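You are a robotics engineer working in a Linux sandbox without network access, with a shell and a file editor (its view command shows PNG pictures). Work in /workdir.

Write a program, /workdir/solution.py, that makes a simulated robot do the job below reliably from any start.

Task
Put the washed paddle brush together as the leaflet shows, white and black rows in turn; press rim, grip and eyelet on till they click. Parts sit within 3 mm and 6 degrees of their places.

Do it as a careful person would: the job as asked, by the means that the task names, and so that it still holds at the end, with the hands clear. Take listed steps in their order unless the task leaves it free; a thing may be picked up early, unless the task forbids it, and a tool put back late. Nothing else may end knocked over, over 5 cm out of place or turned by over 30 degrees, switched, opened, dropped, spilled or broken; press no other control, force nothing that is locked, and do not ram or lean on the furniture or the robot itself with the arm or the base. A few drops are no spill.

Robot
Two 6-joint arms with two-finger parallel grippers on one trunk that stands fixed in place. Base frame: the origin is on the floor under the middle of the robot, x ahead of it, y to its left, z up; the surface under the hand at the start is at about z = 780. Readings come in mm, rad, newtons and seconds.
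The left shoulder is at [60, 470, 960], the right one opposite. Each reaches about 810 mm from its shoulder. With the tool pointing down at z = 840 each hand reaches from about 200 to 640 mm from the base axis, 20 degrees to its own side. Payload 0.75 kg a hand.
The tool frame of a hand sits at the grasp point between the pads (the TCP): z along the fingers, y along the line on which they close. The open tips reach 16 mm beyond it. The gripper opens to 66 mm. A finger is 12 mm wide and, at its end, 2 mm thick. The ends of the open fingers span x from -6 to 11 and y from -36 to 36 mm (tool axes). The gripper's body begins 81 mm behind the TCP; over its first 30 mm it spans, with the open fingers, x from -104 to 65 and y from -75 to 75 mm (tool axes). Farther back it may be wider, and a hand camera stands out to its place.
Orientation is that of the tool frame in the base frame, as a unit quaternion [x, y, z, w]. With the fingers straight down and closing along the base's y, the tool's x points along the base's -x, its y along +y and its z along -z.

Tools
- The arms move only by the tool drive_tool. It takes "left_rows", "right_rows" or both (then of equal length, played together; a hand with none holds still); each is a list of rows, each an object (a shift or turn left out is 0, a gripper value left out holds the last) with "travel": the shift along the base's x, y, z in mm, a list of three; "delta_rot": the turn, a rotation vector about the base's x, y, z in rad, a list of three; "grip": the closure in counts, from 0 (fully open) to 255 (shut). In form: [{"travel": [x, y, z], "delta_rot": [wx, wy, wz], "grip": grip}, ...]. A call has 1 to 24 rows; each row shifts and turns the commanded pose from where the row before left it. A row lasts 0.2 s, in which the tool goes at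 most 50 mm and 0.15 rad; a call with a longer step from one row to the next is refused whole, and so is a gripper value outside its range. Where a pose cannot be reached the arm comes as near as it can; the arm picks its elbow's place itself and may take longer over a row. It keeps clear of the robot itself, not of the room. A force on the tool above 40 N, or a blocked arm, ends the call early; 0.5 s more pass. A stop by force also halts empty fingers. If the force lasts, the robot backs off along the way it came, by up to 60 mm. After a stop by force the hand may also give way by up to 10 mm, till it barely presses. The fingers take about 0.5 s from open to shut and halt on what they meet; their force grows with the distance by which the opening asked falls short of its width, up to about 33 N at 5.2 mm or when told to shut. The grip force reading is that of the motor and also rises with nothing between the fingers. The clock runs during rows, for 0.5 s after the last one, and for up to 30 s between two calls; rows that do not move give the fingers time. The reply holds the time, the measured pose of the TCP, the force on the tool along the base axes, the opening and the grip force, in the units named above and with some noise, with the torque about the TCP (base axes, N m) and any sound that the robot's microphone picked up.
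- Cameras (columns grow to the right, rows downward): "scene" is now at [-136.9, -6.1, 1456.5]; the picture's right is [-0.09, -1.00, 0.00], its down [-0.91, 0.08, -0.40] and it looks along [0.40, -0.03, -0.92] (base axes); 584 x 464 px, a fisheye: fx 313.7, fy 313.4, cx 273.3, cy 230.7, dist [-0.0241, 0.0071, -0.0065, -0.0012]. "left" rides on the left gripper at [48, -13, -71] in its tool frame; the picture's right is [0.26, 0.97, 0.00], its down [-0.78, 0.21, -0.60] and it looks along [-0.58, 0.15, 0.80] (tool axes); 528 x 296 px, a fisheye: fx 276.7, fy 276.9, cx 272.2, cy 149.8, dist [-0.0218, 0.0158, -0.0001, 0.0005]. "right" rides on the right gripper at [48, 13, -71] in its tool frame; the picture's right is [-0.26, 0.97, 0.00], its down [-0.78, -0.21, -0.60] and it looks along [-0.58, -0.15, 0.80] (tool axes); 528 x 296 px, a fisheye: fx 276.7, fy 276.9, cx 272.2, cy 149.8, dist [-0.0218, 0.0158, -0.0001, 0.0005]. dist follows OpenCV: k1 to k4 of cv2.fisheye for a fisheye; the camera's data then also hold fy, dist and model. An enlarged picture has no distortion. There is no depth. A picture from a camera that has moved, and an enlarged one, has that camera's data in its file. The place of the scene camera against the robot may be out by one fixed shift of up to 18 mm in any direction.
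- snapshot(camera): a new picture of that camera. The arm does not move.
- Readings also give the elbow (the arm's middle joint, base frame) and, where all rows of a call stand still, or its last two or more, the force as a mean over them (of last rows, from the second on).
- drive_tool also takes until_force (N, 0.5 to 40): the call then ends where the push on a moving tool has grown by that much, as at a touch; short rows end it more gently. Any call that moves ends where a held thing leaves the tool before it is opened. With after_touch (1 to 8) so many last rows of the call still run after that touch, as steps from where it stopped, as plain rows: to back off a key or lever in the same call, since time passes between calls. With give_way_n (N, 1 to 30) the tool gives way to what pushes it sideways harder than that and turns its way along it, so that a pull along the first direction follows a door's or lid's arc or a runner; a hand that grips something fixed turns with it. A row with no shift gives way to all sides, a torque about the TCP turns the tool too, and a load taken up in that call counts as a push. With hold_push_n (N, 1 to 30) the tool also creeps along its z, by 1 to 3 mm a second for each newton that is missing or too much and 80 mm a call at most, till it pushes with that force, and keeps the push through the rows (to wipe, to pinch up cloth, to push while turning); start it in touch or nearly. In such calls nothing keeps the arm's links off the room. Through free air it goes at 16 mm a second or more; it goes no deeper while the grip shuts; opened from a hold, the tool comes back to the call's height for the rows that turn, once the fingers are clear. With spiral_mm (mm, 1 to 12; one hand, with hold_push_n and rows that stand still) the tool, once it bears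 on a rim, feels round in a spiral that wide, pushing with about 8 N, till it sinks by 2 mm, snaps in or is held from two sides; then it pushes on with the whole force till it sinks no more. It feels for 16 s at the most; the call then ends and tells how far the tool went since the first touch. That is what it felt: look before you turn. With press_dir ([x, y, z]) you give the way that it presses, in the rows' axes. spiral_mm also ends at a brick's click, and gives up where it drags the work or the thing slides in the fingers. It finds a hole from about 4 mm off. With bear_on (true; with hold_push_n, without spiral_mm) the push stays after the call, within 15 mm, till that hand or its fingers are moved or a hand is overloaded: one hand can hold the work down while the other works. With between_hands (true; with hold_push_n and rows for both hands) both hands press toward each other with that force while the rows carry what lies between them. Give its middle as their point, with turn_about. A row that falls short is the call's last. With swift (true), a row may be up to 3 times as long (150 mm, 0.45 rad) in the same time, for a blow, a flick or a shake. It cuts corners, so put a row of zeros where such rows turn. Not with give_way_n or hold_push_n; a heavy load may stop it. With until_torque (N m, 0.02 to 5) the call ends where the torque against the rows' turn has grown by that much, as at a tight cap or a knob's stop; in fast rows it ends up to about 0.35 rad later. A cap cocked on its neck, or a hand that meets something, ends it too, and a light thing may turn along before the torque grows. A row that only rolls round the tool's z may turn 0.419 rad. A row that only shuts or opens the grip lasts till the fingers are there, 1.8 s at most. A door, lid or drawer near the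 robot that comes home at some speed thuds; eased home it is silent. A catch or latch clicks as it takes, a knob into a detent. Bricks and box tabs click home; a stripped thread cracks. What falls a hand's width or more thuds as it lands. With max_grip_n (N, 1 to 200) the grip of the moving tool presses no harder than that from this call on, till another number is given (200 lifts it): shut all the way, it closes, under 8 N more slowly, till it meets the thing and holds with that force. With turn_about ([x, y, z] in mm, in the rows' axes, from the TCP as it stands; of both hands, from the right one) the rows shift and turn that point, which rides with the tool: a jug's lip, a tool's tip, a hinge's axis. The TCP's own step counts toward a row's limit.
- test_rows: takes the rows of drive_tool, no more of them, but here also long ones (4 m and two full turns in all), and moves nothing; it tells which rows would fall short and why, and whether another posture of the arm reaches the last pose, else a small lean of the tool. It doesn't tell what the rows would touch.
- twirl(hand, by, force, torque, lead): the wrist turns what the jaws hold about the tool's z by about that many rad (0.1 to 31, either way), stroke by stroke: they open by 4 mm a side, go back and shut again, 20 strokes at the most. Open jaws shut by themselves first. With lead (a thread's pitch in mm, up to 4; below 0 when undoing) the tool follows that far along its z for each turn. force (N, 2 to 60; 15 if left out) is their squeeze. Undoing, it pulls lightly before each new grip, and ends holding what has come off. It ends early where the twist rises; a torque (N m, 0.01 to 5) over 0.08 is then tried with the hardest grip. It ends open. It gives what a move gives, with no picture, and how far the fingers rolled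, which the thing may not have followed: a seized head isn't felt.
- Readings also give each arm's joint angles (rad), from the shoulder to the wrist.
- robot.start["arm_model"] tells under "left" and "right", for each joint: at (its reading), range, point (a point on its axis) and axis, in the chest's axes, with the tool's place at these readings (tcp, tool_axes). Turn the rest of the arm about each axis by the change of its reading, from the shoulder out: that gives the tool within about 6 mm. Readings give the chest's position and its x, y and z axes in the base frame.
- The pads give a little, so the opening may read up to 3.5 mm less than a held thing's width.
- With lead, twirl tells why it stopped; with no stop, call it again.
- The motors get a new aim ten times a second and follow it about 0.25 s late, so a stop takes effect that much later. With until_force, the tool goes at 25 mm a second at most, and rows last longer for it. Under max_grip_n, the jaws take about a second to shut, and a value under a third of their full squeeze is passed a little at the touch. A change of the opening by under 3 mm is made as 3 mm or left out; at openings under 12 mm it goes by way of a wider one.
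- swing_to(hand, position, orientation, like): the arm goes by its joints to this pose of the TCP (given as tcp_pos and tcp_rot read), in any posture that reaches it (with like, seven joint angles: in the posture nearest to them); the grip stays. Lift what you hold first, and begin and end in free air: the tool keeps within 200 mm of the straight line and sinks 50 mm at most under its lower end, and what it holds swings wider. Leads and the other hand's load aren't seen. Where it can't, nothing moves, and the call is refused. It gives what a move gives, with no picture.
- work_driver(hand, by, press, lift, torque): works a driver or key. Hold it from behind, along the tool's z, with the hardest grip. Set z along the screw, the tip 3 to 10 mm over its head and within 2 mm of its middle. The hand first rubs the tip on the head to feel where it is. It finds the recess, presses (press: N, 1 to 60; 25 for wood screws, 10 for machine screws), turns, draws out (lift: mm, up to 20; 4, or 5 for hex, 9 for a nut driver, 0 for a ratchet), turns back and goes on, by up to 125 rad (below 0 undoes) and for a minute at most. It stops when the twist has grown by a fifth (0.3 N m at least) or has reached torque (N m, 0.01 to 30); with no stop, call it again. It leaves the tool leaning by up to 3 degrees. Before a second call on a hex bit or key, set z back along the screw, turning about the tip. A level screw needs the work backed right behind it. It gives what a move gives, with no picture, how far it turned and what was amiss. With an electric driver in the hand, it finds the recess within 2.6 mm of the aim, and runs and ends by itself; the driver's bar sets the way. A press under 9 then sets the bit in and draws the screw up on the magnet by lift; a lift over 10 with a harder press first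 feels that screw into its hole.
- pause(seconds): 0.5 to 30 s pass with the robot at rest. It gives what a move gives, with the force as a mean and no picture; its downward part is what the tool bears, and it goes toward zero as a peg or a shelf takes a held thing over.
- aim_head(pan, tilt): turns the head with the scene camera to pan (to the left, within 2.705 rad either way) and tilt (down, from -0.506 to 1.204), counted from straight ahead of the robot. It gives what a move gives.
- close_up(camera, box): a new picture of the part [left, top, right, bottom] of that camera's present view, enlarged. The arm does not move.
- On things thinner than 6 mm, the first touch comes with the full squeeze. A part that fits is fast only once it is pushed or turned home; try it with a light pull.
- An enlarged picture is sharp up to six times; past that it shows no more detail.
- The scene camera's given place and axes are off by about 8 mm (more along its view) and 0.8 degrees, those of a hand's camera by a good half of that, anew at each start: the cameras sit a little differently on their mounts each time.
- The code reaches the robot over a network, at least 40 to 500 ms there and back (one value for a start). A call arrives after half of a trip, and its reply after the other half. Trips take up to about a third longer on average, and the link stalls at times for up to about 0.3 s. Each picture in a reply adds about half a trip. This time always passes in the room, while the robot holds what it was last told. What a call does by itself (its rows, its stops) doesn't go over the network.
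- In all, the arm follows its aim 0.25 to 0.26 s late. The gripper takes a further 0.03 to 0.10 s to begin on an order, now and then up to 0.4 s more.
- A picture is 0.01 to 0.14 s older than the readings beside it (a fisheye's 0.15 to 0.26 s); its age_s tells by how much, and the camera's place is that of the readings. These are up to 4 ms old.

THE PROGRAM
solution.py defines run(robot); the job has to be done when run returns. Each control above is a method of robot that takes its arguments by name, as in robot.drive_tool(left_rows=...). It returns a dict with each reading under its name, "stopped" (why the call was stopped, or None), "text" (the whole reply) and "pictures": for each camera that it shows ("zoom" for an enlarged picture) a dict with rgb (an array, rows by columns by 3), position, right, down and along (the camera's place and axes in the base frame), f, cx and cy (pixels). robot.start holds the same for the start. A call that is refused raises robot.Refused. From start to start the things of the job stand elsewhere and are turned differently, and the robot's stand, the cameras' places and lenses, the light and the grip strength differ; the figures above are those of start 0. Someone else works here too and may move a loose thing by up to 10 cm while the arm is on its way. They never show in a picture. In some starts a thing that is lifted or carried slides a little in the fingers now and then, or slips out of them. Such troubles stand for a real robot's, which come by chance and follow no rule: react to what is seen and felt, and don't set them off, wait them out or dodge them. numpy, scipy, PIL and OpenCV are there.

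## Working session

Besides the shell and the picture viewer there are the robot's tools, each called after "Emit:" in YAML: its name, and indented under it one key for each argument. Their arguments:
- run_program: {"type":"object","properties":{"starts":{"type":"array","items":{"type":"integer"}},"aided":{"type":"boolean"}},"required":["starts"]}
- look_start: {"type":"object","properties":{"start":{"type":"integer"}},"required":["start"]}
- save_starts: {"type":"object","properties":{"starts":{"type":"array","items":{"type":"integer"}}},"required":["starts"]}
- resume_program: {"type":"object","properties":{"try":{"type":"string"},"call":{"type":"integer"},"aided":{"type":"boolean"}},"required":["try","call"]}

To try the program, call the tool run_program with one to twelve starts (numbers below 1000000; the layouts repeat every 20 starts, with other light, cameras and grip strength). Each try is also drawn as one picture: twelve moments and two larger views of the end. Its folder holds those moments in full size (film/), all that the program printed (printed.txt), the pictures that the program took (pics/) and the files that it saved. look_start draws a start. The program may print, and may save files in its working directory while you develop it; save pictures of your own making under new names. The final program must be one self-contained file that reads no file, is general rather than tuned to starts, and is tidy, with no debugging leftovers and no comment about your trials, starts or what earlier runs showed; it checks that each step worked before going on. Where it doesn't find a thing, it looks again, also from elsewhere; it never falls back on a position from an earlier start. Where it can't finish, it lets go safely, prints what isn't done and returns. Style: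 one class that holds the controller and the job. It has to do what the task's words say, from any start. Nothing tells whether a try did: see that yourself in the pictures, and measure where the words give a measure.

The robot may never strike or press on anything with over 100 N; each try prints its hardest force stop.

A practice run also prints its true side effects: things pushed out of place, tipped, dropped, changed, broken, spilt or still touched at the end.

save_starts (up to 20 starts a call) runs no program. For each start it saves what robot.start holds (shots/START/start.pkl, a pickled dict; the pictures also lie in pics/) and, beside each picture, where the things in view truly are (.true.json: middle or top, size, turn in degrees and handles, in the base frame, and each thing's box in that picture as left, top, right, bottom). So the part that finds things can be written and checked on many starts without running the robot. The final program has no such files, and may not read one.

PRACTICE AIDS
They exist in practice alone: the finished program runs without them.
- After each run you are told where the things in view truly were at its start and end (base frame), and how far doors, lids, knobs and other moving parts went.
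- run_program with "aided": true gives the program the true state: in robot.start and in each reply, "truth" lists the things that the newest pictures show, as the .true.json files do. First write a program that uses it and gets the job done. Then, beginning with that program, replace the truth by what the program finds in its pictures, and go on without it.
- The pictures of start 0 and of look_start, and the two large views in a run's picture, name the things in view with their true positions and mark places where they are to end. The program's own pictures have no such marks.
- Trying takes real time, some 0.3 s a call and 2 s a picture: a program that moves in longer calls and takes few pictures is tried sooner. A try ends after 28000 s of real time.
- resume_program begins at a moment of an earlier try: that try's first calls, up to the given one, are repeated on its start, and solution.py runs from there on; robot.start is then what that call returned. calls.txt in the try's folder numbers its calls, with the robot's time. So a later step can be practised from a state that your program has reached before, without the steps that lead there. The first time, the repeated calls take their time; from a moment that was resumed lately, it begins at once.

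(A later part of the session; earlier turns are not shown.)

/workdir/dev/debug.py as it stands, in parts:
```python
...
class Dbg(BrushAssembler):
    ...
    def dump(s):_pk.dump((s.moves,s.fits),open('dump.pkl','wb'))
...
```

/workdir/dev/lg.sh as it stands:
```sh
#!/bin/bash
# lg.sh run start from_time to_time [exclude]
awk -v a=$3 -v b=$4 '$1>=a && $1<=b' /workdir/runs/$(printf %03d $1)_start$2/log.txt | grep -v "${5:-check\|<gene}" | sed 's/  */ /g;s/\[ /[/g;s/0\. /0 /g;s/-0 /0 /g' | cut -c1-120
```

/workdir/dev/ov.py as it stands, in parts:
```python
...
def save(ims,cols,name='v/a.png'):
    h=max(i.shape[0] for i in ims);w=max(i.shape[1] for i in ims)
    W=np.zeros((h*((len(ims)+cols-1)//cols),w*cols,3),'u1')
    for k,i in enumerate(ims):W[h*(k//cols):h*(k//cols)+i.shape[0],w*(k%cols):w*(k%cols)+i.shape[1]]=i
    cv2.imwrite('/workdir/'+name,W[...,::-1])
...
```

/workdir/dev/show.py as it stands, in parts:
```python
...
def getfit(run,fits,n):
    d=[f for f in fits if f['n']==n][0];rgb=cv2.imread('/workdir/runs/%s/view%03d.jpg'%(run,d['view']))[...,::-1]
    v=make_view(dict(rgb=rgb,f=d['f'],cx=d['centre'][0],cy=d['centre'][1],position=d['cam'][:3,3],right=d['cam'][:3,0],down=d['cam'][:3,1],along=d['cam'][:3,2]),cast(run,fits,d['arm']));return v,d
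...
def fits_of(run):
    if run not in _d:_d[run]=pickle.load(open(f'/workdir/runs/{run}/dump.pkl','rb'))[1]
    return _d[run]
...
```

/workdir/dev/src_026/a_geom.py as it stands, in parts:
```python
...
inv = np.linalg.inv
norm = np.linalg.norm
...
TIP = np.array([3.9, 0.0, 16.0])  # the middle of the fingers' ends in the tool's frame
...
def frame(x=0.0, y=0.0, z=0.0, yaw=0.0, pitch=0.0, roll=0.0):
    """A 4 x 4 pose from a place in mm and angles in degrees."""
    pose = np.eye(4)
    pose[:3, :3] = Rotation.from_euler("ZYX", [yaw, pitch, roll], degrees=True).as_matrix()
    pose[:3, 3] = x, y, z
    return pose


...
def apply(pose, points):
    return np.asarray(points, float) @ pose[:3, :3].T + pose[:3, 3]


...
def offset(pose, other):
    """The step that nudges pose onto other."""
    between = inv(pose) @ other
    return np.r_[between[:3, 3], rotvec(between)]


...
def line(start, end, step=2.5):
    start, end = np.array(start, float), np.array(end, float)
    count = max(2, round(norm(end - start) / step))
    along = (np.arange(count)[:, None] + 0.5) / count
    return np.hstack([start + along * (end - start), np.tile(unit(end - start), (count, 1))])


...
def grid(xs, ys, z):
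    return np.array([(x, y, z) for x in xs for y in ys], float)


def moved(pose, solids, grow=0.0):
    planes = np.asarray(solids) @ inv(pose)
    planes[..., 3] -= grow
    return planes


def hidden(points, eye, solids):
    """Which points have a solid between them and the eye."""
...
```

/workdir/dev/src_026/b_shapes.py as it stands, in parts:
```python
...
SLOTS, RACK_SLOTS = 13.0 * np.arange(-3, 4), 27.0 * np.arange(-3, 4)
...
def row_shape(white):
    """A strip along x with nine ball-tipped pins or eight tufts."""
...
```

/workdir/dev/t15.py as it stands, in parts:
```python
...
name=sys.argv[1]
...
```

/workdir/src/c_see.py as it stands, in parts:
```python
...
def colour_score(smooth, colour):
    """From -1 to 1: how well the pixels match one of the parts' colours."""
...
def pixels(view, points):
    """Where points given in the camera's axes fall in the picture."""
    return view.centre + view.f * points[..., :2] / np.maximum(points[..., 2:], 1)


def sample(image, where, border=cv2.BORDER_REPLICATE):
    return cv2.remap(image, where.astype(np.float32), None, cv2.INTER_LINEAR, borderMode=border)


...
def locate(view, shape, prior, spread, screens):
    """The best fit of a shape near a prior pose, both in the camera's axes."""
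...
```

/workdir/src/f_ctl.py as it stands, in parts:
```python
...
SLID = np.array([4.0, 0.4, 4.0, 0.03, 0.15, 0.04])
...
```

```bash
cd /workdir; tail -22 runs/027_start10/log.txt | cut -c1-150; echo; grep -E "TROUBLE|SPOT|PICK|PUT|CHECK|INSERT|seat" runs/027_start19/log.txt | cut -c1-130 | sed -n 1,50p
```

```text
    self.sight(arm, guide, thing.pose @ thing.grasps.poses[index])
    ~~~~~~~~~~^^^^^^^^^^^^^^^^^^^^^^^^^^^^^^^^^^^^^^^^^^^^^^^^^^^^
  File "solution.py", line 1415, in sight
    return self.adopt(arm, view, thing, fit.pose)
           ~~~~~~~~~~^^^^^^^^^^^^^^^^^^^^^^^^^^^^
  File "solution.py", line 1453, in adopt
    fit = self.fit(arm, view, other, (FLAT if flat else ROUGH) * [2, 2, 1, 1, 1, 1])
  File "solution.py", line 1984, in fit
    try:fit=super().fit(arm,view,thing,spread,prior)
            ~~~~~~~~~~~^^^^^^^^^^^^^^^^^^^^^^^^^^^^^
  File "solution.py", line 1283, in fit
    fit = locate(view, shape, inv(view.pose) @ prior, np.sqrt(spread.reshape(2, 3) ** 2 @ axes ** 2).ravel(), screens)
  File "solution.py", line 1982, in spy
    f=L(*a,**kw);got.append((a,f.pose.copy()));return f
  File "solution.py", line 517, in locate
    start, rest = fit_colour(view, shape, prior, spread, screens), 1.2 + 0.4 * attempt
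                  ~~~~~~~~~~^^^^^^^^^^^^^^^^^^^^^^^^^^^^^^^^^^^^^
  File "solution.py", line 407, in fit_colour
    score = cv2.GaussianBlur(score, (0, 0), view.f / pose[2, 3] * 0.4)
cv2.error: OpenCV(4.12.0) /io/opencv/modules/imgproc/src/smooth.dispatch.cpp:293: error: (-215:Assertion failed) ksize.width > 0 && ksize.width % 2 ==



154 SPOT (412 -8 780 y90 t0) 7s
194 PICK right grip (565 -121 785 y172 t0) grasp 7 lean 25 stretch 545 call 89
219 PUT grip (444 -136 780 y135 t0)
234 SPOT (524 472 780 y45 t0) 6s
234 PICK right body (576 -76 779 y-108 t0) grasp 47 lean 25 stretch 548 call 115
289 PUT body (428 24 780 y180 t0)
327 PICK left body (417 27 780 y178 t0) grasp 27 lean 25 stretch 538 call 174
359 PUT body (524 472 780 y45 t0)
400 PICK right cushion (584 -267 788 y95 t0) grasp 16 lean 15 stretch 549 call 214
422 PUT cushion (412 -8 780 y90 t0)
449 PICK left cushion (402 -4 780 y89 t0) grasp 7 lean 25 stretch 534 call 245
473 INSERT cushion (523 473 780 y45 t0) stretch 411 call 264
537  seat cushion [ 0.3 -0.3  0.1 -0.   0.1 -0.1] out 0.2 T(527 458 789 y45)
537 SPOT None 4s
537 PICK left row 1 (422 273 791 y-178 t0) grasp 15 lean 5 stretch 410 call 319
563 INSERT row 1 (528 469 780 y44 t0) stretch 459 call 333
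594  seat row 1 [ 0.2  0.6  0.8  0.3  0.2 -0. ] out 0.9 T(497 431 799 y-135)
594 PICK left row 3 (423 246 791 y-178 t0) grasp 15 lean 5 stretch 424 call 360
611 INSERT row 3 (526 469 780 y44 t0) stretch 475 call 373
646  seat row 3 [ 0.2  0.6  0.8  0.3  0.  -0.1] out 0.9 T(514 449 799 y-135)
646 PICK left row 5 (424 219 791 y-178 t0) grasp 15 lean 5 stretch 439 call 403
666 INSERT row 5 (524 469 780 y44 t0) stretch 492 call 419
701  seat row 5 [ 0.5  0.8  1.1  0.4  0.1 -0.3] out 1.1 T(531 468 799 y-135)
701 PICK left row 7 (425 192 791 y-178 t0) grasp 5 lean 5 stretch 485 call 449
725 INSERT row 7 (523 469 780 y44 t0) stretch 472 call 468
762  seat row 7 [ 0.2  0.3  0.8 -0.5 -0.1 -0. ] out 0.9 T(549 486 799 y-135)
762 PICK left row 2 (426 165 791 y-178 t0) grasp 4 lean -5 stretch 478 call 501
780 INSERT row 2 (523 469 780 y44 t0) stretch 460 call 514
846  seat row 2 [ 0.3  1.3  0.  -1.6 -0.3 -0. ] out 0.2 T(512 449 799 y-135)
846 PICK left row 4 (427 138 791 y-178 t0) grasp 4 lean -5 stretch 496 call 576
865 INSERT row 4 (523 469 780 y44 t0) stretch 476 call 592
905  seat row 4 [ 0.2  1.8  0.4 -1.4  0.1  0.1] out 0.5 T(521 459 798 y-135)
905 PICK left row 6 (428 112 791 y-179 t0) grasp 4 lean -5 stretch 515 call 627
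922 INSERT row 6 (523 469 780 y45 t0) stretch 466 call 640
971  seat row 6 [-0.1 -0.2  0.  -2.4 -0.2 -0.1] out 0.2 T(547 486 799 y-134)
976 CHECK ['row 2', 'rim', 'grip', 'eyelet']
990 TROUBLE the row 2 was not found call 680
1050 PICK right row 2 (440 -152 791 y136 t92) grasp 35 lean 5 stretch 532 call 697
1105 TROUBLE the row 2 was not found call 715
1191 TROUBLE the row 2 was not found call 738
1271 TROUBLE the row 2 was not found call 760
1336 TROUBLE the row 2 was not found call 780
1398 TROUBLE the row 2 was not found call 797
1489 TROUBLE the row 2 was not found call 824
1571 TROUBLE the row 2 was not found call 852
1650 TROUBLE the row 2 was not found call 880
1711 TROUBLE the row 2 was not found call 904
```

```bash
cd /workdir; grep -E "TROUBLE|SPOT|PICK|PUT|CHECK|INSERT|seat|contact" runs/027_start6/log.txt | cut -c1-130 | sed -n 1,62p
```

```text
170 SPOT (396 -8 780 y-75 t0) 3s
181 PICK left body (529 5 779 y-91 t0) grasp 17 lean 25 stretch 539 call 79
222 PUT body (396 -8 780 y-75 t0)
262 PICK left cushion (446 113 780 y104 t0) grasp 6 lean 15 stretch 473 call 119
288 TROUBLE the cushion has moved call 131
293 PICK left cushion (512 42 780 y104 t0) grasp 7 lean 25 stretch 540 call 132
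321 INSERT cushion (394 -7 781 y-76 t0) stretch 500 call 154
368  contact [ 0.2  0.4  0.1 -0.   0.1 -0.6] out 0.2 T(373 -15 789 y104)
375  seat cushion [ 0.1 -0.4  0.1 -0.1  0.3 -0. ] out 0.3 T(368 -17 789 y103)
375 SPOT None 2s
375 PICK left row 1 (396 386 791 y-174 t0) grasp 16 lean 15 stretch 308 call 196
400 INSERT row 1 (389 -8 781 y-77 t0) stretch 481 call 212
422  contact [ 0.3 -1.4  0.4 -2.2 -0.2 -0.2] out 0.5 T(359 22 799 y-77)
430  seat row 1 [ 0.2 -0.3  0.8  0.3  0.3 -0.2] out 0.9 T(359 22 799 y-77)
430 PICK left row 3 (399 359 791 y-174 t0) grasp 6 lean 15 stretch 367 call 233
456 INSERT row 3 (390 -7 781 y-77 t0) stretch 501 call 250
490  contact [-0.3  1.2  0.7  2.4 -0.2 -0. ] out 0.9 T(364 -3 799 y103)
497  seat row 3 [-0.2  0.3  0.7 -0.1 -0.2 -0.1] out 0.8 T(364 -3 799 y103)
497 PICK left row 5 (402 333 792 y-174 t0) grasp 16 lean 15 stretch 323 call 278
520 INSERT row 5 (390 -6 781 y-76 t0) stretch 527 call 294
543  contact [-0.2 -1.   0.6 -2.5 -0.1 -0. ] out 0.8 T(370 -27 799 y-77)
549  seat row 5 [-0.2 -0.1  0.7 -0.   0.  -0.1] out 0.7 T(370 -27 799 y-77)
549 PICK left row 7 (405 305 791 y-174 t0) grasp 7 lean 25 stretch 423 call 315
572 INSERT row 7 (389 -6 781 y-77 t0) stretch 517 call 329
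609  contact [-0.2  0.3  0.4  1.1 -0.   0.1] out 0.5 T(376 -52 799 y103)
617  seat row 7 [-0.2  0.3  0.5 -0.1 -0.1  0. ] out 0.6 T(376 -52 799 y103)
617 PICK left row 2 (408 278 791 y-174 t0) grasp 4 lean -5 stretch 373 call 360
640 INSERT row 2 (389 -5 781 y-77 t0) stretch 521 call 374
684  contact [-0.2 -0.1 -0.7 -1.7  0.4 -0.3] out -0.5 T(360 14 799 y-77)
691  seat row 2 [-0.5  0.3  1.2  0.2 -0.5 -0.1] out 1.3 T(361 13 798 y-77)
691 PICK left row 4 (411 250 791 y-174 t0) grasp 4 lean -5 stretch 389 call 413
710 INSERT row 4 (389 -4 779 y-76 t0) stretch 526 call 426
762  contact [ 0.5 -2.4  0.2 -2.   0.2 -0.1] out 0.4 T(364 -6 804 y-77)
769  seat row 4 [ 0.4  1.   0.2 -0.4  0.1  0. ] out 0.2 T(364 -7 804 y-77)
769 PICK left row 6 (414 224 791 y-174 t0) grasp 16 lean 15 stretch 378 call 472
796 INSERT row 6 (389 -4 781 y-76 t0) stretch 535 call 489
839  contact [ 0.2 -1.9  2.  -0.   0.4  0.2] out 2.2 T(372 -37 800 y-77)
846  seat row 6 [-0.3 -0.9  0.2  1.2 -0.6  0.1] out 0.5 T(374 -37 798 y-77)
854 CHECK ['row 4', 'rim', 'grip', 'eyelet']
895 PICK right row 4 (380 2 791 y-166 t4) grasp 14 lean -5 stretch 539 call 543
927 INSERT row 4 (381 -5 778 y-76 t0) stretch 529 call 562
958  contact [-1.6 -0.7  8.2 -0.4  0.1  0.1] out 8.2 T(368 -8 805 y102)
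1018  contact [-0.8  0.   8.1 -0.4  0.1 -0. ] out 8.2 T(367 -9 805 y102)
1064  contact [-0.6 -0.1  8.2  0.1  0.2 -0.1] out 8.3 T(367 -9 805 y102)
1092  contact [ 1.4 -0.3  8.1 -0.1 -0.2 -0.1] out 8.2 T(365 -8 805 y102)
1120  contact [-1.5 -0.7  7.9 -1.2  0.  -0.3] out 7.9 T(368 -7 805 y102)
1173  contact [ 0.6 -1.3  7.9 -1.2 -0.4  0.1] out 8.0 T(366 -7 805 y103)
1211  contact [-0.5 -0.5  9.2 -0.6 -0.1 -0.3] out 9.3 T(366 -9 805 y103)
1232  contact [ 0.4 -1.1  8.9 -0.3  0.9 -0.3] out 9.2 T(365 -9 805 y103)
1282  contact [ 0.2 -2.1  8.8 -0.4 -0.2 -0. ] out 8.9 T(366 -8 805 y103)
1332  contact [ -2.7 -10.9   8.7   2.7  -0.1  -0.2] out 8.8 T(364 -13 803 y103)
1336 TROUBLE the row 4 does not go in call 889
1341 INSERT row 4 (378 -19 777 y-76 t0) stretch 503 call 892
1419  contact [-19.2   0.1   7.8   0.6   0.2   0.7] out 7.9 T(366 -22 805 y102)
1467  contact [ 0.7  0.5  6.1  0.4 -0.4  0.3] out 6.2 T(349 -36 804 y-78)
1515  contact [-0.5  1.4  7.1 -1.3 -0.2 -0.1] out 7.3 T(350 -36 804 y-78)
1550  contact [ 1.5  0.9  6.7  0.1 -0.6  0.2] out 6.9 T(348 -35 804 y-78)
1585  contact [-0.4  1.   6.8 -0.3  0.1 -0.1] out 6.8 T(350 -35 803 y-78)
1649  contact [-1.1 -1.4  7.2 -0.7  0.  -0.4] out 7.2 T(348 -27 805 y101)
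1680  contact [ 0.7 -1.1  7.   0.1 -0.6  0.1] out 7.2 T(347 -27 805 y102)
1700  contact [ 0.9  0.8  6.4  0.8 -0.3  0.1] out 6.5 T(347 -27 805 y102)
1752  contact [ 0.9 -1.2  6.6 -0.9 -0.8  0.1] out 6.9 T(347 -27 805 y102)
```

```bash
cd /workdir; dev/lg.sh 27 6 684 770 "settle\|fit fit" | grep -v " fit row" | cut -c1-120;  dev/lg.sh 27 19 971 977 "settle" | cut -c1-120
```

```text
684 fit 154 refit body 0.81 0.27 0.3 [-2. 0 0 0 0 0.2] z780.6 T(353 47 785 y-77)
684 contact [-0.2 -0.1 -0.7 -1.7 0.4 -0.3] out -0.5 T(360 14 799 y-77)
691 fit 155 refit body 0.59 0.43 0.4 [0.1 -0.1 -1.4 0 0 0.1] z779.2 T(353 47 785 y-77)
691 fit 156 inspe row 2 0.77 0.61 1.0 [-0.2 0.5 0.4 1.9 -0.9 0.3] z787.9 T(361 13 798 y-77)
691 seat row 2 [-0.5 0.3 1.2 0.2 -0.5 -0.1] out 1.3 T(361 13 798 y-77)
691 PICK left row 4 (411 250 791 y-174 t0) grasp 4 lean -5 stretch 389 call 413
696 fit 157 refit rack 0.87 0.27 0.9 [0.8 -0.5 0.1 0 0 0.1] z780.5 T(387 295 788 y-85)
696 fit 158 stand row 4 0.79 0.74 1.0 [0.2 0.6 0.1 -0.5 1. 0.4] z791.6 T(392 241 802 y-85)
702 fit 159 refit rack 0.78 0.17 1.0 [-0.7 0.1 -0.1 0 0 -0.1] z780.4 T(387 295 788 y-85)
710 held 33.0 [-0.2 3.9 -6.6 -6.3 -0.8 -0.2]
710 INSERT row 4 (389 -4 779 y-76 t0) stretch 526 call 426
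715 fit 165 refit body 0.71 0.22 0.7 [-0.6 0.2 1.6 0 0 0 ] z780.8 T(353 47 785 y-77)
720 fit 167 refit body 0.69 0.23 0.5 [0.5 0 -0.2 0 0 0 ] z780.6 T(353 47 785 y-77)
728 fit 169 refit body 0.65 0.23 0.5 [-0.3 -0.1 0.1 0 0 -0.1] z780.7 T(353 47 785 y-77)
760 sunk insert [0.6 -2. -0.2 -2. 0.2 0.2] 4.0
762 fit 171 refit body 0.77 0.24 0.4 [0.4 0 -0.2 0 0 0.1] z780.5 T(353 47 785 y-77)
762 contact [0.5 -2.4 0.2 -2. 0.2 -0.1] out 0.4 T(364 -6 804 y-77)
769 fit 172 refit body 0.64 0.36 0.5 [0.1 0.3 0.6 0 0 0.1] z781.1 T(353 47 785 y-77)
769 fit 173 inspe row 4 0.63 0.48 -0.3 [-0.4 3.4 0.7 1.6 -0.2 0.2] z788.8 T(364 -7 804 y-77)
769 seat row 4 [0.4 1. 0.2 -0.4 0.1 0 ] out 0.2 T(364 -7 804 y-77)
769 PICK left row 6 (414 224 791 y-174 t0) grasp 16 lean 15 stretch 378 call 472
971 fit 230 refit body 0.60 0.27 0.7 [-0.3 0.1 0.3 0 0 0 ] z780.4 T(478 415 785 y46)
971 fit 231 inspe row 6 0.74 0.61 1.0 [0.5 -1.3 0.8 -2.8 -0.9 0.1] z787.9 T(547 486 799 y-134)
971 seat row 6 [-0.1 -0.2 0 -2.4 -0.2 -0.1] out 0.2 T(547 486 799 y-134)
976 fit 232 refit body 0.87 0.68 0.6 [0.7 -0.5 0.3 0 -0.1 -0.1] z780.6 T(478 415 785 y46)
976 CHECK ['row 2', 'rim', 'grip', 'eyelet']
```

```bash
cd /workdir; dev/lg.sh 27 6 702 762 "settle" | grep "fit row\|held" | cut -c1-120; python3 dev/show.py 3 0.66 27_6 160 162 163 170 173 27_19 232
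```

```text
710 fit 160 fit row 4 0.64 0.58 1.0 [0 0.4 0.5 -1.3 -0.1 0.2] z833.6 T(392 241 844 y-85)
710 fit 161 fit row 4 0.81 0.59 1.0 [-0.2 3.5 -6. -6.4 -0.8 -0.2] z827.0 T(392 241 844 y-85)
710 held 33.0 [-0.2 3.9 -6.6 -6.3 -0.8 -0.2]
715 fit 162 fit row 4 0.68 0.59 1.0 [-0.1 -0.5 0 -0.5 -0.1 0.1] z814.5 T(363 -7 830 y-77)
715 fit 163 fit row 4 0.68 0.59 1.0 [0 -0.4 -0.1 -0.7 -0.1 0.1] z814.4 T(363 -7 830 y-77)
715 fit 164 fit row 4 0.73 0.59 1.0 [0 -0.7 0.1 -3.2 -0.4 0.1] z814.6 T(363 -7 830 y-77)
720 fit 166 fit row 4 0.69 0.59 1.0 [0 0.4 0.2 1.5 0 -0.1] z805.9 T(365 -7 822 y-77)
728 fit 168 fit row 4 0.72 0.59 1.0 [0.2 -0.1 -0.3 -1. 0.2 0.1] z799.0 T(366 -9 815 y-77)
762 fit 170 fit row 4 0.67 0.59 0.7 [-0.1 0 0.2 -0.2 0 -0.2] z788.2 T(364 -6 804 y-77)
```

View /workdir/v/a.png

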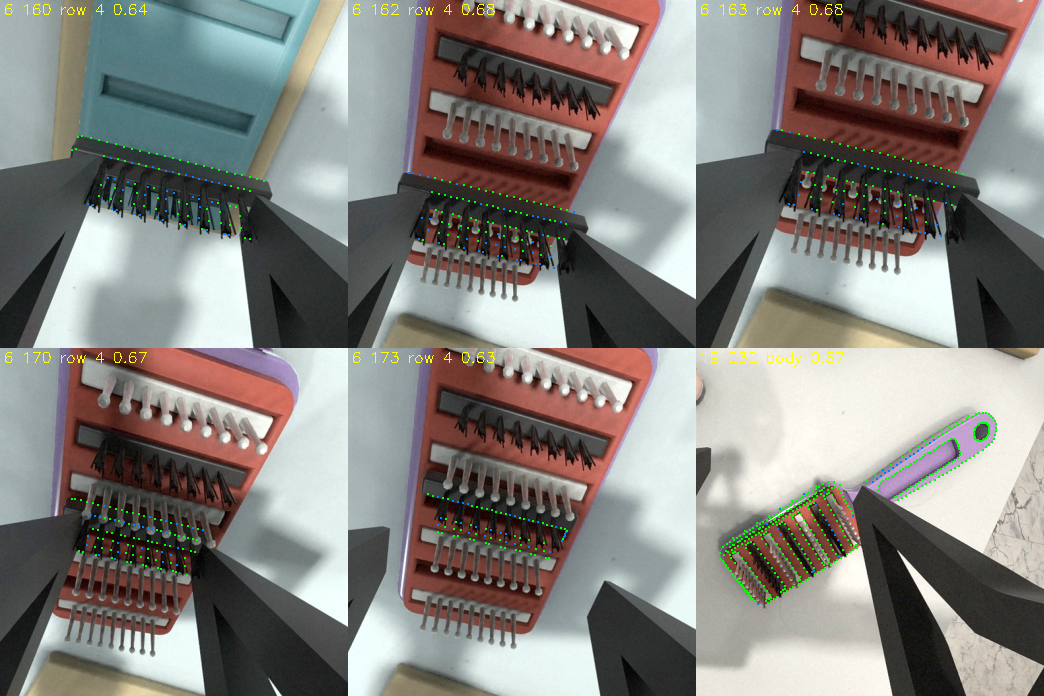

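```bash
cd /workdir; python3 dev/show.py 2 1.0 27_6 160c 161c; cd dev; python3 - <<'EOF'
from show import *
im=cv2.imread('/workdir/v/a.png');cv2.imwrite('/workdir/v/a.png',im[120:420])
EOF
```

```text
(no output)
```

View /workdir/v/a.png

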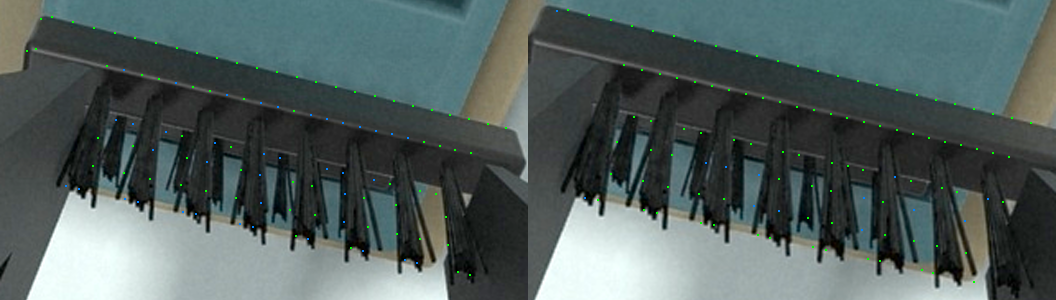

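```bash
cd /workdir/dev; cat > t17.py <<'EOF'
import re,glob,numpy as np,collections
H={'cushion':5,'rim':5,'grip':6,'eyelet':8,'body':5.5}
st=collections.defaultdict(list)
for p in sorted(glob.glob('/workdir/runs/02[467]_*/log.txt')):
    L=[l for l in open(p)];last=None
    for l in L:
        m=re.match(r'(\d+) +fit (\d+) fit (\w+( \d)?) ([\d.]+) ([\d.]+) \S+ \[(.*?)\] z([\d.]+) ?(T\(\S+ \S+ (\d+))?',l)
        if not m:last=None;continue
        if int(m[1])>1000 and 'start6' in p:continue
        o=np.array(m[7].split(),float);name=m[3];h=H.get(name) or (11.5 if int(name[-1])%2 else 10.5)
        cur=(int(m[2]),name,float(m[5]),o,float(m[8])+h-float(m[10]) if m[10] else np.nan)
        kind=name if name in H else 'white' if h>11 else 'black'
        if last and last[1]==name:
            d=np.linalg.norm((cur[3]-last[3])[:3])
            st[kind].append((last[2],cur[2],d))
            if cur[2]>last[2]+.06 and d>1.2:print(p[14:25],cur[0],name,'%.2f %.2f'%(last[2],cur[2]),(cur[3]-last[3]).round(1),'dz %.1f %.1f'%(last[4],cur[4]))
        last=cur
for k,v in st.items():v=np.array(v);print(k,len(v),np.percentile(v[:,0],[0,10,50,90]).round(2),np.percentile(v[:,1]-v[:,0],[10,50,90,100]).round(2),np.percentile(v[:,2],[10,50,90,100]).round(1))
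EOF
python3 t17.py
```

```text
Traceback (most recent call last):
  File "/workdir/dev/t17.py", line 10, in <module>
    o=np.array(m[7].split(),float);name=m[3];h=H.get(name) or (11.5 if int(name[-1])%2 else 10.5)
                                                                       ~~~^^^^^^^^^^
ValueError: invalid literal for int() with base 10: 'w'
```

```bash
cd /workdir/dev; sed -i 's/name=m\[3\];h=H.get(name) or (11.5 if int(name\[-1\])%2 else 10.5)/name=m[3];h=H.get(name) or (11 if name=="row" else 11.5 if int(name[-1])%2 else 10.5)/; s/fit (\\w+( \\d)?) (\[/fit (\\w+( \\d)?) ([/' t17.py; python3 t17.py
```

```text
026_start0/ 72 cushion 0.35 0.89 [-0.6  1.4  0.5  4.3  0.   2.8] dz 0.3 0.7
026_start0/ 175 row 4 0.70 0.85 [ 0.   1.2 -3.7  1.  -0.3 -0.1] dz -0.5 -4.2
026_start0/ 179 row 4 0.66 0.74 [ 0.  -2.3 -0.2 -2.9  0.1 -0.3] dz -2.1 -2.2
026_start1/ 157 row 4 0.64 0.73 [ 0.2 -0.9 -2.8 -1.8  0.7 -0.2] dz -0.2 -3.0
026_start10 253 row 2 0.55 0.63 [ 0.2  1.4 -0.1  2.7  0.2 -0.1] dz -0.1 -0.2
026_start12 59 body 0.64 0.72 [-0.6 -0.4  7.  -0.2 -2.8 -0.2] dz -1.1 5.9
026_start12 165 row 2 0.47 0.65 [  0.7  -6.3 -11.   24.2   0.6  -0.5] dz 0.0 -11.1
026_start12 181 row 4 0.44 0.58 [-0.2 -1.4 -0.4 -0.5 -0.4  0.1] dz 0.8 0.4
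026_start12 182 row 4 0.58 0.67 [  0.7  -5.5 -10.4  15.8   1.    0.1] dz 0.4 -10.0
026_start13 156 row 6 0.69 0.76 [-0.1  0.3 -1.7 -2.7 -0.7 -0.3] dz -0.3 -2.1
026_start13 165 row 6 0.58 0.64 [ 0.4 -9.7 -3.3 -0.8  0.4  0.8] dz -0.7 -3.8
026_start7/ 186 row 6 0.69 0.87 [ 0.  -1.3 -3.4 -0.6  0.4  0.1] dz -0.6 -4.1
026_start7/ 189 row 6 0.64 0.78 [ 0.   1.1  3.5  6.4 -0.1  0. ] dz -3.9 -0.4
026_start7/ 193 row 6 0.67 0.75 [ 0.1 -0.9 -1.6 -2.1  0.3 -0.1] dz -0.1 -1.8
026_start7/ 283 eyelet 0.56 0.65 [-1.2  0.1  0.3 -0.1  0.2 -0. ] dz 4.5 5.7
027_start11 74 row 1 0.59 0.65 [-0.1 -0.1  2.3 -0.6  0.6 -0.1] dz -0.1 2.2
027_start11 179 row 4 0.67 0.76 [ 0.1 -0.4 -1.9 -0.5  0.8  0. ] dz -0.7 -2.6
027_start12 60 body 0.60 0.67 [-3.3 -0.2  5.9 -0.6 -3.   0.1] dz -0.5 5.3
027_start17 181 row 4 0.73 0.80 [ 0.   1.  -3.1 -0.5 -0.4 -0.1] dz -0.8 -3.9
027_start19 181 row 2 0.68 0.75 [-0.3  0.5 -1.4 -4.2 -1.2  0. ] dz 0.0 -1.5
027_start19 185 row 2 0.63 0.72 [ 0.  -1.1  1.  -6.  -0.1 -0.9] dz -2.0 -0.9
027_start19 204 row 4 0.59 0.68 [-0.2 -0.1 -1.4 -4.2 -1.1 -0.2] dz -0.5 -1.9
027_start19 212 row 6 0.69 0.77 [-0.2  0.8 -1.7 -1.3 -0.8 -0.5] dz 0.2 -1.5
027_start6/ 146 row 2 0.66 0.73 [-0.1  0.6 -1.2 -1.  -0.8 -0.4] dz 0.0 -1.2
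027_start6/ 161 row 4 0.64 0.81 [-0.2  3.1 -6.5 -5.1 -0.7 -0.4] dz 0.1 -6.5
027_start6/ 215 row 4 0.55 0.65 [-0.1 -1.4 -3.1  1.9 -0.5  0.4] dz 1.3 -1.7
black 127 [0.44 0.61 0.74 6.  ] [0.   0.   0.09 0.18] [ 0.2  0.9  7.  14.2]
body 32 [0.46 0.64 0.83 0.88] [0.   0.   0.05 0.08] [0.  0.2 2.3 7. ]
cushion 25 [0.35 0.67 0.77 0.85] [0.   0.   0.05 0.54] [0.  0.1 0.4 1.6]
white 48 [0.59 0.63 0.71 0.75] [-0.02  0.    0.02  0.06] [0.1 0.3 0.8 5.8]
rim 9 [0.74 0.8  0.85 0.89] [-0.    0.    0.03  0.09] [0.  0.1 0.2 0.5]
grip 11 [0.69 0.77 0.81 0.84] [0.   0.04 0.08 0.1 ] [0.1 0.3 2.3 2.5]
eyelet 9 [0.56 0.66 0.79 0.83] [-0.15  0.    0.03  0.09] [0.  0.1 2.2 6.2]
```

```bash
cd /workdir/dev; ls -d ../runs/019*; cat > t18.py <<'EOF'
from show import *
import glob,os
# first in-hand fit after each pick: the prior is the true pose
cases=[]
for run in sorted(os.path.basename(p) for p in glob.glob('/workdir/runs/02[67]_*')):
    try:F=fits_of(run)
    except Exception:continue
    done=set()
    for d in F:
        if d['held'] and d['held']==d['name'] and d['name'] not in done and d['name'].startswith('row'):
            done.add(d['name']);cases.append((run,d['n'],int(d['name'][4])%2==0))
pickle.dump(cases,open('/tmp/cases.pkl','wb'))
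ims=[]
for black in (True,False):
    acc=[];C=[c for c in cases if c[2]==black]
    for run,n,_ in C:
        v,d=getfit(run,fits_of(run),n);T=d['pose'];eye=inv(T)[:3,3];s=np.sign(eye[1])
        xs=np.arange(-25,25,.05)*s;zs=np.arange(25,-5,-.05)
        P=np.stack(np.broadcast_arrays(xs[None],0.,zs[:,None]),2);acc.append(sample(v.smooth,pixels(v,apply(T,P))))
    for im in ([np.mean(np.log(acc),0)]):
        im=np.clip((im-3.3)*130,0,255).astype('u1')
        for z in (0,6,11,19,20.3,22):cv2.line(im,(0,int((25-z)/.05)),(60,int((25-z)/.05)),(255,0,0),1)
        for x in (np.arange(-15.75,16,4.5) if black else np.arange(-16,17,4)):cv2.line(im,(int((x+25)/.05),0),(int((x+25)/.05),40),(255,0,0),1)
        ims.append(cv2.resize(im,None,fx=.9,fy=.9))
    print(len(C),eye)
save(ims[:1],1)
EOF
python3 t18.py
```

```text
../runs/019_start2
../runs/019_start4
../runs/019_start5
../runs/019_start6
33 [-10.32  16.64  97.19]
44 [10.73 -2.87 98.03]
```

View /workdir/v/a.png

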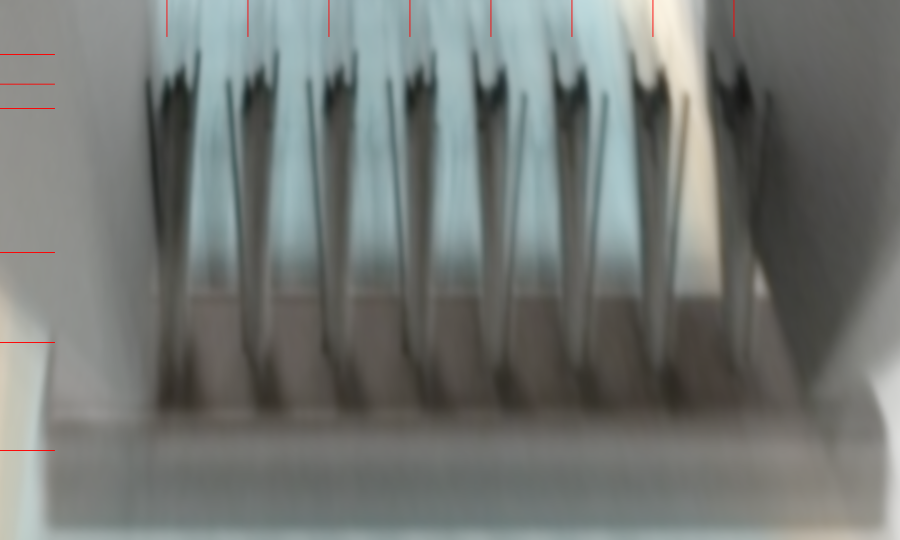

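```bash
cd /workdir/dev; cat > t19.py <<'EOF'
from show import *
import glob,os,re
IN_HAND = np.array([1.0, 0.25, 0.8, 0.01, 0.025, 0.012]);SLID = np.array([4.0, 0.4, 4.0, 0.03, 0.15, 0.04])
def cases():
    out=[]
    for run in sorted(os.path.basename(p) for p in glob.glob('/workdir/runs/02[67]_*')):
        try:F=fits_of(run)
        except Exception:continue
        first={};seen=set();cnt={}
        for d in F:
            if d['held'] and d['held']==d['name'] and d['name'].startswith('row') and d['time']<1000 and d['view'] not in seen:
                seen.add(d['view']);T0=first.setdefault(d['name'],d['pose']);cnt[d['name']]=cnt.get(d['name'],0)+1
                if cnt[d['name']] in (1,2,4) and norm(offset(T0,d['pose'])[:3])<1:out.append((run,d['n'],int(d['name'][4])%2==0))
    return out
def row2(white,ends,tuft):
    sh=row_shape(white);e=sh.edges
    if not white and tuft==0:e=e[e[:,2]<7]
    if not white and tuft==1:e=e[(e[:,2]<7)|(e[:,2]>20)]
    sh.edges=e;return sh
def run_variant(C,grow,tuft,slide):
    R=[]
    rng=np.random.default_rng(1)
    for run,n,black in C:
        v,d=getfit(run,fits_of(run),n);T=d['pose'];M=d['mount'];ih=M@T;sh=row2(not black,1,tuft);sc=moved(np.eye(4),d['screens'].astype(float),grow-.6)
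        S=frame(*TIP)@frame(rng.normal()*1.,0,rng.uniform(2,6),pitch=rng.normal()*5)@frame(*-TIP) if slide else frame(rng.normal()*.5,0,rng.normal()*.5)
        P=inv(M)@inv(S)@ih
        f=[locate(v,sh,P,np.sqrt(s.reshape(2,3)**2@ih[:3,:3]**2).ravel(),sc) for s in (IN_HAND,SLID)]
        R.append([f[0].match,f[1].match,norm(offset(f[0].pose,f[1].pose)[:3]),*offset(T,f[0].pose)[1:3],*offset(T,f[1].pose)[1:3]])
    return np.array(R)
if __name__=='__main__':
    C=cases();B=[c for c in C if c[2]];W=[c for c in C if not c[2]][::2];print(len(B),len(W))
    for nm,cs,grow,tuft in (('black',B,.6,2),('black',B,0,2),('black',B,0,1),('black',B,0,0),('white',W,.6,2),('white',W,0,2)):
        o=[]
        for slide in (0,1):
            R=run_variant(cs,grow,tuft,slide)
            for pen in (0,.03):
                acc=R[:,1]>R[:,0]+.06+pen*R[:,2];E=np.abs(np.where(acc[:,None],R[:,5:7],R[:,3:5]))
                o.append('%s p%.2f acc %.2f bad %.2f'%('slid' if slide else 'still',pen,acc.mean(),((E[:,0]>1)|(E[:,1]>2.2)).mean()))
            o.append('m %.2f %.2f'%tuple(np.median(R[:,:2],0)))
        print(nm,grow,tuft,' | '.join(o),flush=True)
EOF
time python3 t19.py
```

```text
72 64
black 0.6 2 still p0.00 acc 0.24 bad 0.10 | still p0.03 acc 0.03 bad 0.00 | m 0.73 0.76 | slid p0.00 acc 0.58 bad 0.67 | slid p0.03 acc 0.07 bad 0.93 | m 0.66 0.74
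black 0 2 still p0.00 acc 0.17 bad 0.08 | still p0.03 acc 0.04 bad 0.01 | m 0.74 0.75 | slid p0.00 acc 0.51 bad 0.67 | slid p0.03 acc 0.12 bad 0.88 | m 0.66 0.74
black 0 1 still p0.00 acc 0.15 bad 0.06 | still p0.03 acc 0.08 bad 0.01 | m 0.74 0.77 | slid p0.00 acc 0.58 bad 0.76 | slid p0.03 acc 0.17 bad 0.90 | m 0.67 0.74
black 0 0 still p0.00 acc 0.43 bad 0.19 | still p0.03 acc 0.19 bad 0.07 | m 0.77 0.83 | slid p0.00 acc 0.62 bad 0.69 | slid p0.03 acc 0.17 bad 0.88 | m 0.72 0.80
white 0.6 2 still p0.00 acc 0.00 bad 0.00 | still p0.03 acc 0.00 bad 0.00 | m 0.76 0.77 | slid p0.00 acc 0.70 bad 0.34 | slid p0.03 acc 0.47 bad 0.52 | m 0.58 0.74
white 0 2 still p0.00 acc 0.00 bad 0.00 | still p0.03 acc 0.00 bad 0.00 | m 0.76 0.77 | slid p0.00 acc 0.69 bad 0.38 | slid p0.03 acc 0.36 bad 0.58 | m 0.58 0.74
real	4m8.572s
user	7m56.088s
sys	0m0.434s
```

```bash
cd /workdir/dev; cat > t20.py <<'EOF'
import re,glob,numpy as np,collections
H={'cushion':5,'rim':5,'grip':6,'eyelet':7.7,'body':5.5}
n=0
for p in sorted(glob.glob('/workdir/runs/02[2-7]_*/log.txt')):
    carry=[];name=None
    for l in open(p):
        if 'PICK' in l or 'TROUBLE' in l:
            if carry:
                n+=1;c=np.array(carry)
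                if np.abs(c[:,0]).max()>2.2 or c[:,1].min()<.45:print(p[14:25],t0,name,c[:,0].round()[:9],c[:,1].round(1)[:9])
            carry=[]
            if 'TROUBLE' in l and ('left the' in l or 'askew' in l):print(p,l)
        m=re.match(r'(\d+) +fit (\d+) fit (\w+( \d)?) ([01]\.\d+) ([\d.]+) \S+ \[(.*?)\] z([\d.]+) T\(\S+ \S+ (\d+)',l)
        if not m or int(m[1])>1000 and 'start6' in p:continue
        name=m[3];h=H.get(name) or (11 if name=='row' else 11.5 if int(name[-1])%2 else 10.5)
        if not carry:t0=m[1]
        if carry and carry[-1][2]==int(m[1]):continue
        carry.append((float(m[8])+h-float(m[9]),float(m[5]),int(m[1])))
print(n)
EOF
python3 t20.py; grep -l "left the\|slip\|thud" ../runs/019*/log.txt ../runs/019*/printed.txt 2>/dev/null
```

```text
026_start0/ 328 cushion [0. 1. 1. 1. 1. 1. 1. 1.] [0.4 0.9 0.9 0.9 0.9 0.9 0.9 0.8]
026_start0/ 806 row 4 [-0. -3. -2. -1.  3.] [0.7 0.8 0.7 0.8 0.7]
026_start1/ 691 row 4 [-0. -2. -3. -3. -3.] [0.6 0.8 0.8 0.8 0.7]
026_start12 325 body [-1.  3.] [0.6 0.6]
026_start12 787 row 4 [-1. -0.  0. -0.  1.] [0.7 0.6 0.7 0.7 0.4]
026_start13 754 rim [-2.  1.  1.  1.  1.] [0.8 0.9 0.9 0.9 0.9]
026_start13 890 grip [-2. -2.] [0.8 0.8]
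026_start13 1068 grip [-3.  0. -0. -0. -0.  0. -0.  0.] [0.7 0.8 0.8 0.8 0.8 0.8 0.8 0.8]
026_start7/ 900 row 6 [-1. -4. -0. -3. -2.] [0.7 0.6 0.6 0.8 0.8]
027_start11 635 row 2 [-1. -2. -2. -2.  1. -2. -2.  2. -2.] [0.6 0.7 0.7 0.7 0.7 0.7 0.7 0.7 0.6]
027_start11 925 row 4 [-1. -4. -4. -3.  0.] [0.7 0.8 0.7 0.8 0.7]
027_start11 974 row 6 [-2. -2. -2. -2. -2.] [0.6 0.6 0.7 0.7 0.7]
027_start12 359 body [-0.  3.] [0.6 0.7]
027_start12 950 rim [-0.  2.] [0.9 0.8]
027_start12 1344 eyelet [-0.  3.] [0.8 0.8]
027_start17 232 cushion [-2. -2.] [0.7 0.8]
027_start17 385 body [-2. -2.] [0.8 0.8]
027_start17 707 row 2 [-1. -1. 16. 11. -1.] [0.7 0.7 0.7 0.7 0.7]
027_start17 764 row 4 [-1. -4. 15. 10. -3.] [0.7 0.8 0.8 0.7 0.8]
027_start17 837 row 6 [-1. -1. 16.  9. -1.] [0.7 0.7 0.7 0.8 0.6]
027_start17 914 rim [-1. -2. -2. -2. -2.] [0.9 0.8 0.9 0.9 0.9]
027_start19 219 grip [-2. -2.] [0.8 0.8]
027_start6/ 710 row 4 [ 0. -5. -6. -6. -5.] [0.6 0.7 0.7 0.7 0.7]
129
../runs/019_start6/log.txt
../runs/019_start6/printed.txt
```

```bash
cd /workdir/dev; cat > t13.py <<'EOF'
from show import *
import glob,os,re
res={0:[],1:[]}
for run in sorted(os.path.basename(p) for p in glob.glob('/workdir/runs/02[467]_*')):
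    try:F=fits_of(run)
    except Exception:continue
    filled=set();body=None;seen=set();last=None
    for d in F:
        if d['name']=='body':body=d['cam']@d['pose']
        who=d['who']
        if who=='inspect' and d['name'].startswith('row') and d['match']>.45:filled.add(int(d['name'][4])-1)
        check=d['name']=='body' and who=='refit' and len(filled)==7
        if (who=='inspect' and (d['name'].startswith('row') or d['name']=='cushion') or check) and d['view'] not in seen:
            seen.add(d['view'])
            v,_=getfit(run,F,d['n']);T=inv(v.pose)@body;line_=[]
            for k,x in enumerate(SLOTS):
                P=apply(T,grid((x,),range(-20,21,1),13.7));w=pixels(v,P)
                ok=((w>1)&(w<v.size-2)).all(1)&~hidden(P,np.zeros(3),d['screens'][:2].astype(float))
                sc=colour_score(sample(v.smooth,w[None]),'red')[0]
                f=(sc[ok]>0).mean() if ok.mean()>.25 else np.nan
                if f==f:res[k in filled].append((f,run,d['n'],k,who==('inspect') and d['name']=='row %d'%(k+1)))
                line_.append('%s%.1f'%('#' if k in filled else ' ',f))
            if check:
                if run in('027_start19','027_start6'):print(run,d['n'],' '.join(line_))
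                break
for k in res:
    a=sorted(res[k]);print(k,len(a),np.percentile([x[0] for x in a],[0,1,5,50,95,99,100]),[(float(round(x[0],2)),)+x[1:] for x in (a[-8:] if k else a[:6])])
EOF
python3 t13.py
```

```text
027_start19 232 #0.0 #0.0 #0.0 #0.0 #0.0 #0.0 #0.0
027_start6 189 #0.0 #0.0 #0.0 #0.5 #0.0 #0.0 #0.0
0 437 [0.15 0.4  0.76 1.   1.   1.   1.  ] [(0.15, '024_start16', 126, 1, False), (0.32, '027_start12', 146, 1, False), (0.32, '027_start17', 176, 5, False), (0.34, '026_start12', 151, 1, False), (0.39, '024_start7', 139, 1, False), (0.41, '024_start15', 147, 5, False)]
1 549 [0. 0. 0. 0. 0. 0. 1.] [(0.0, '027_start6', 189, 1, False), (0.0, '027_start6', 189, 2, False), (0.0, '027_start6', 189, 4, False), (0.0, '027_start6', 189, 5, False), (0.0, '027_start6', 189, 6, False), (0.41, '027_start6', 173, 3, True), (0.54, '027_start6', 189, 3, False), (1.0, '027_start6', 188, 3, False)]
```

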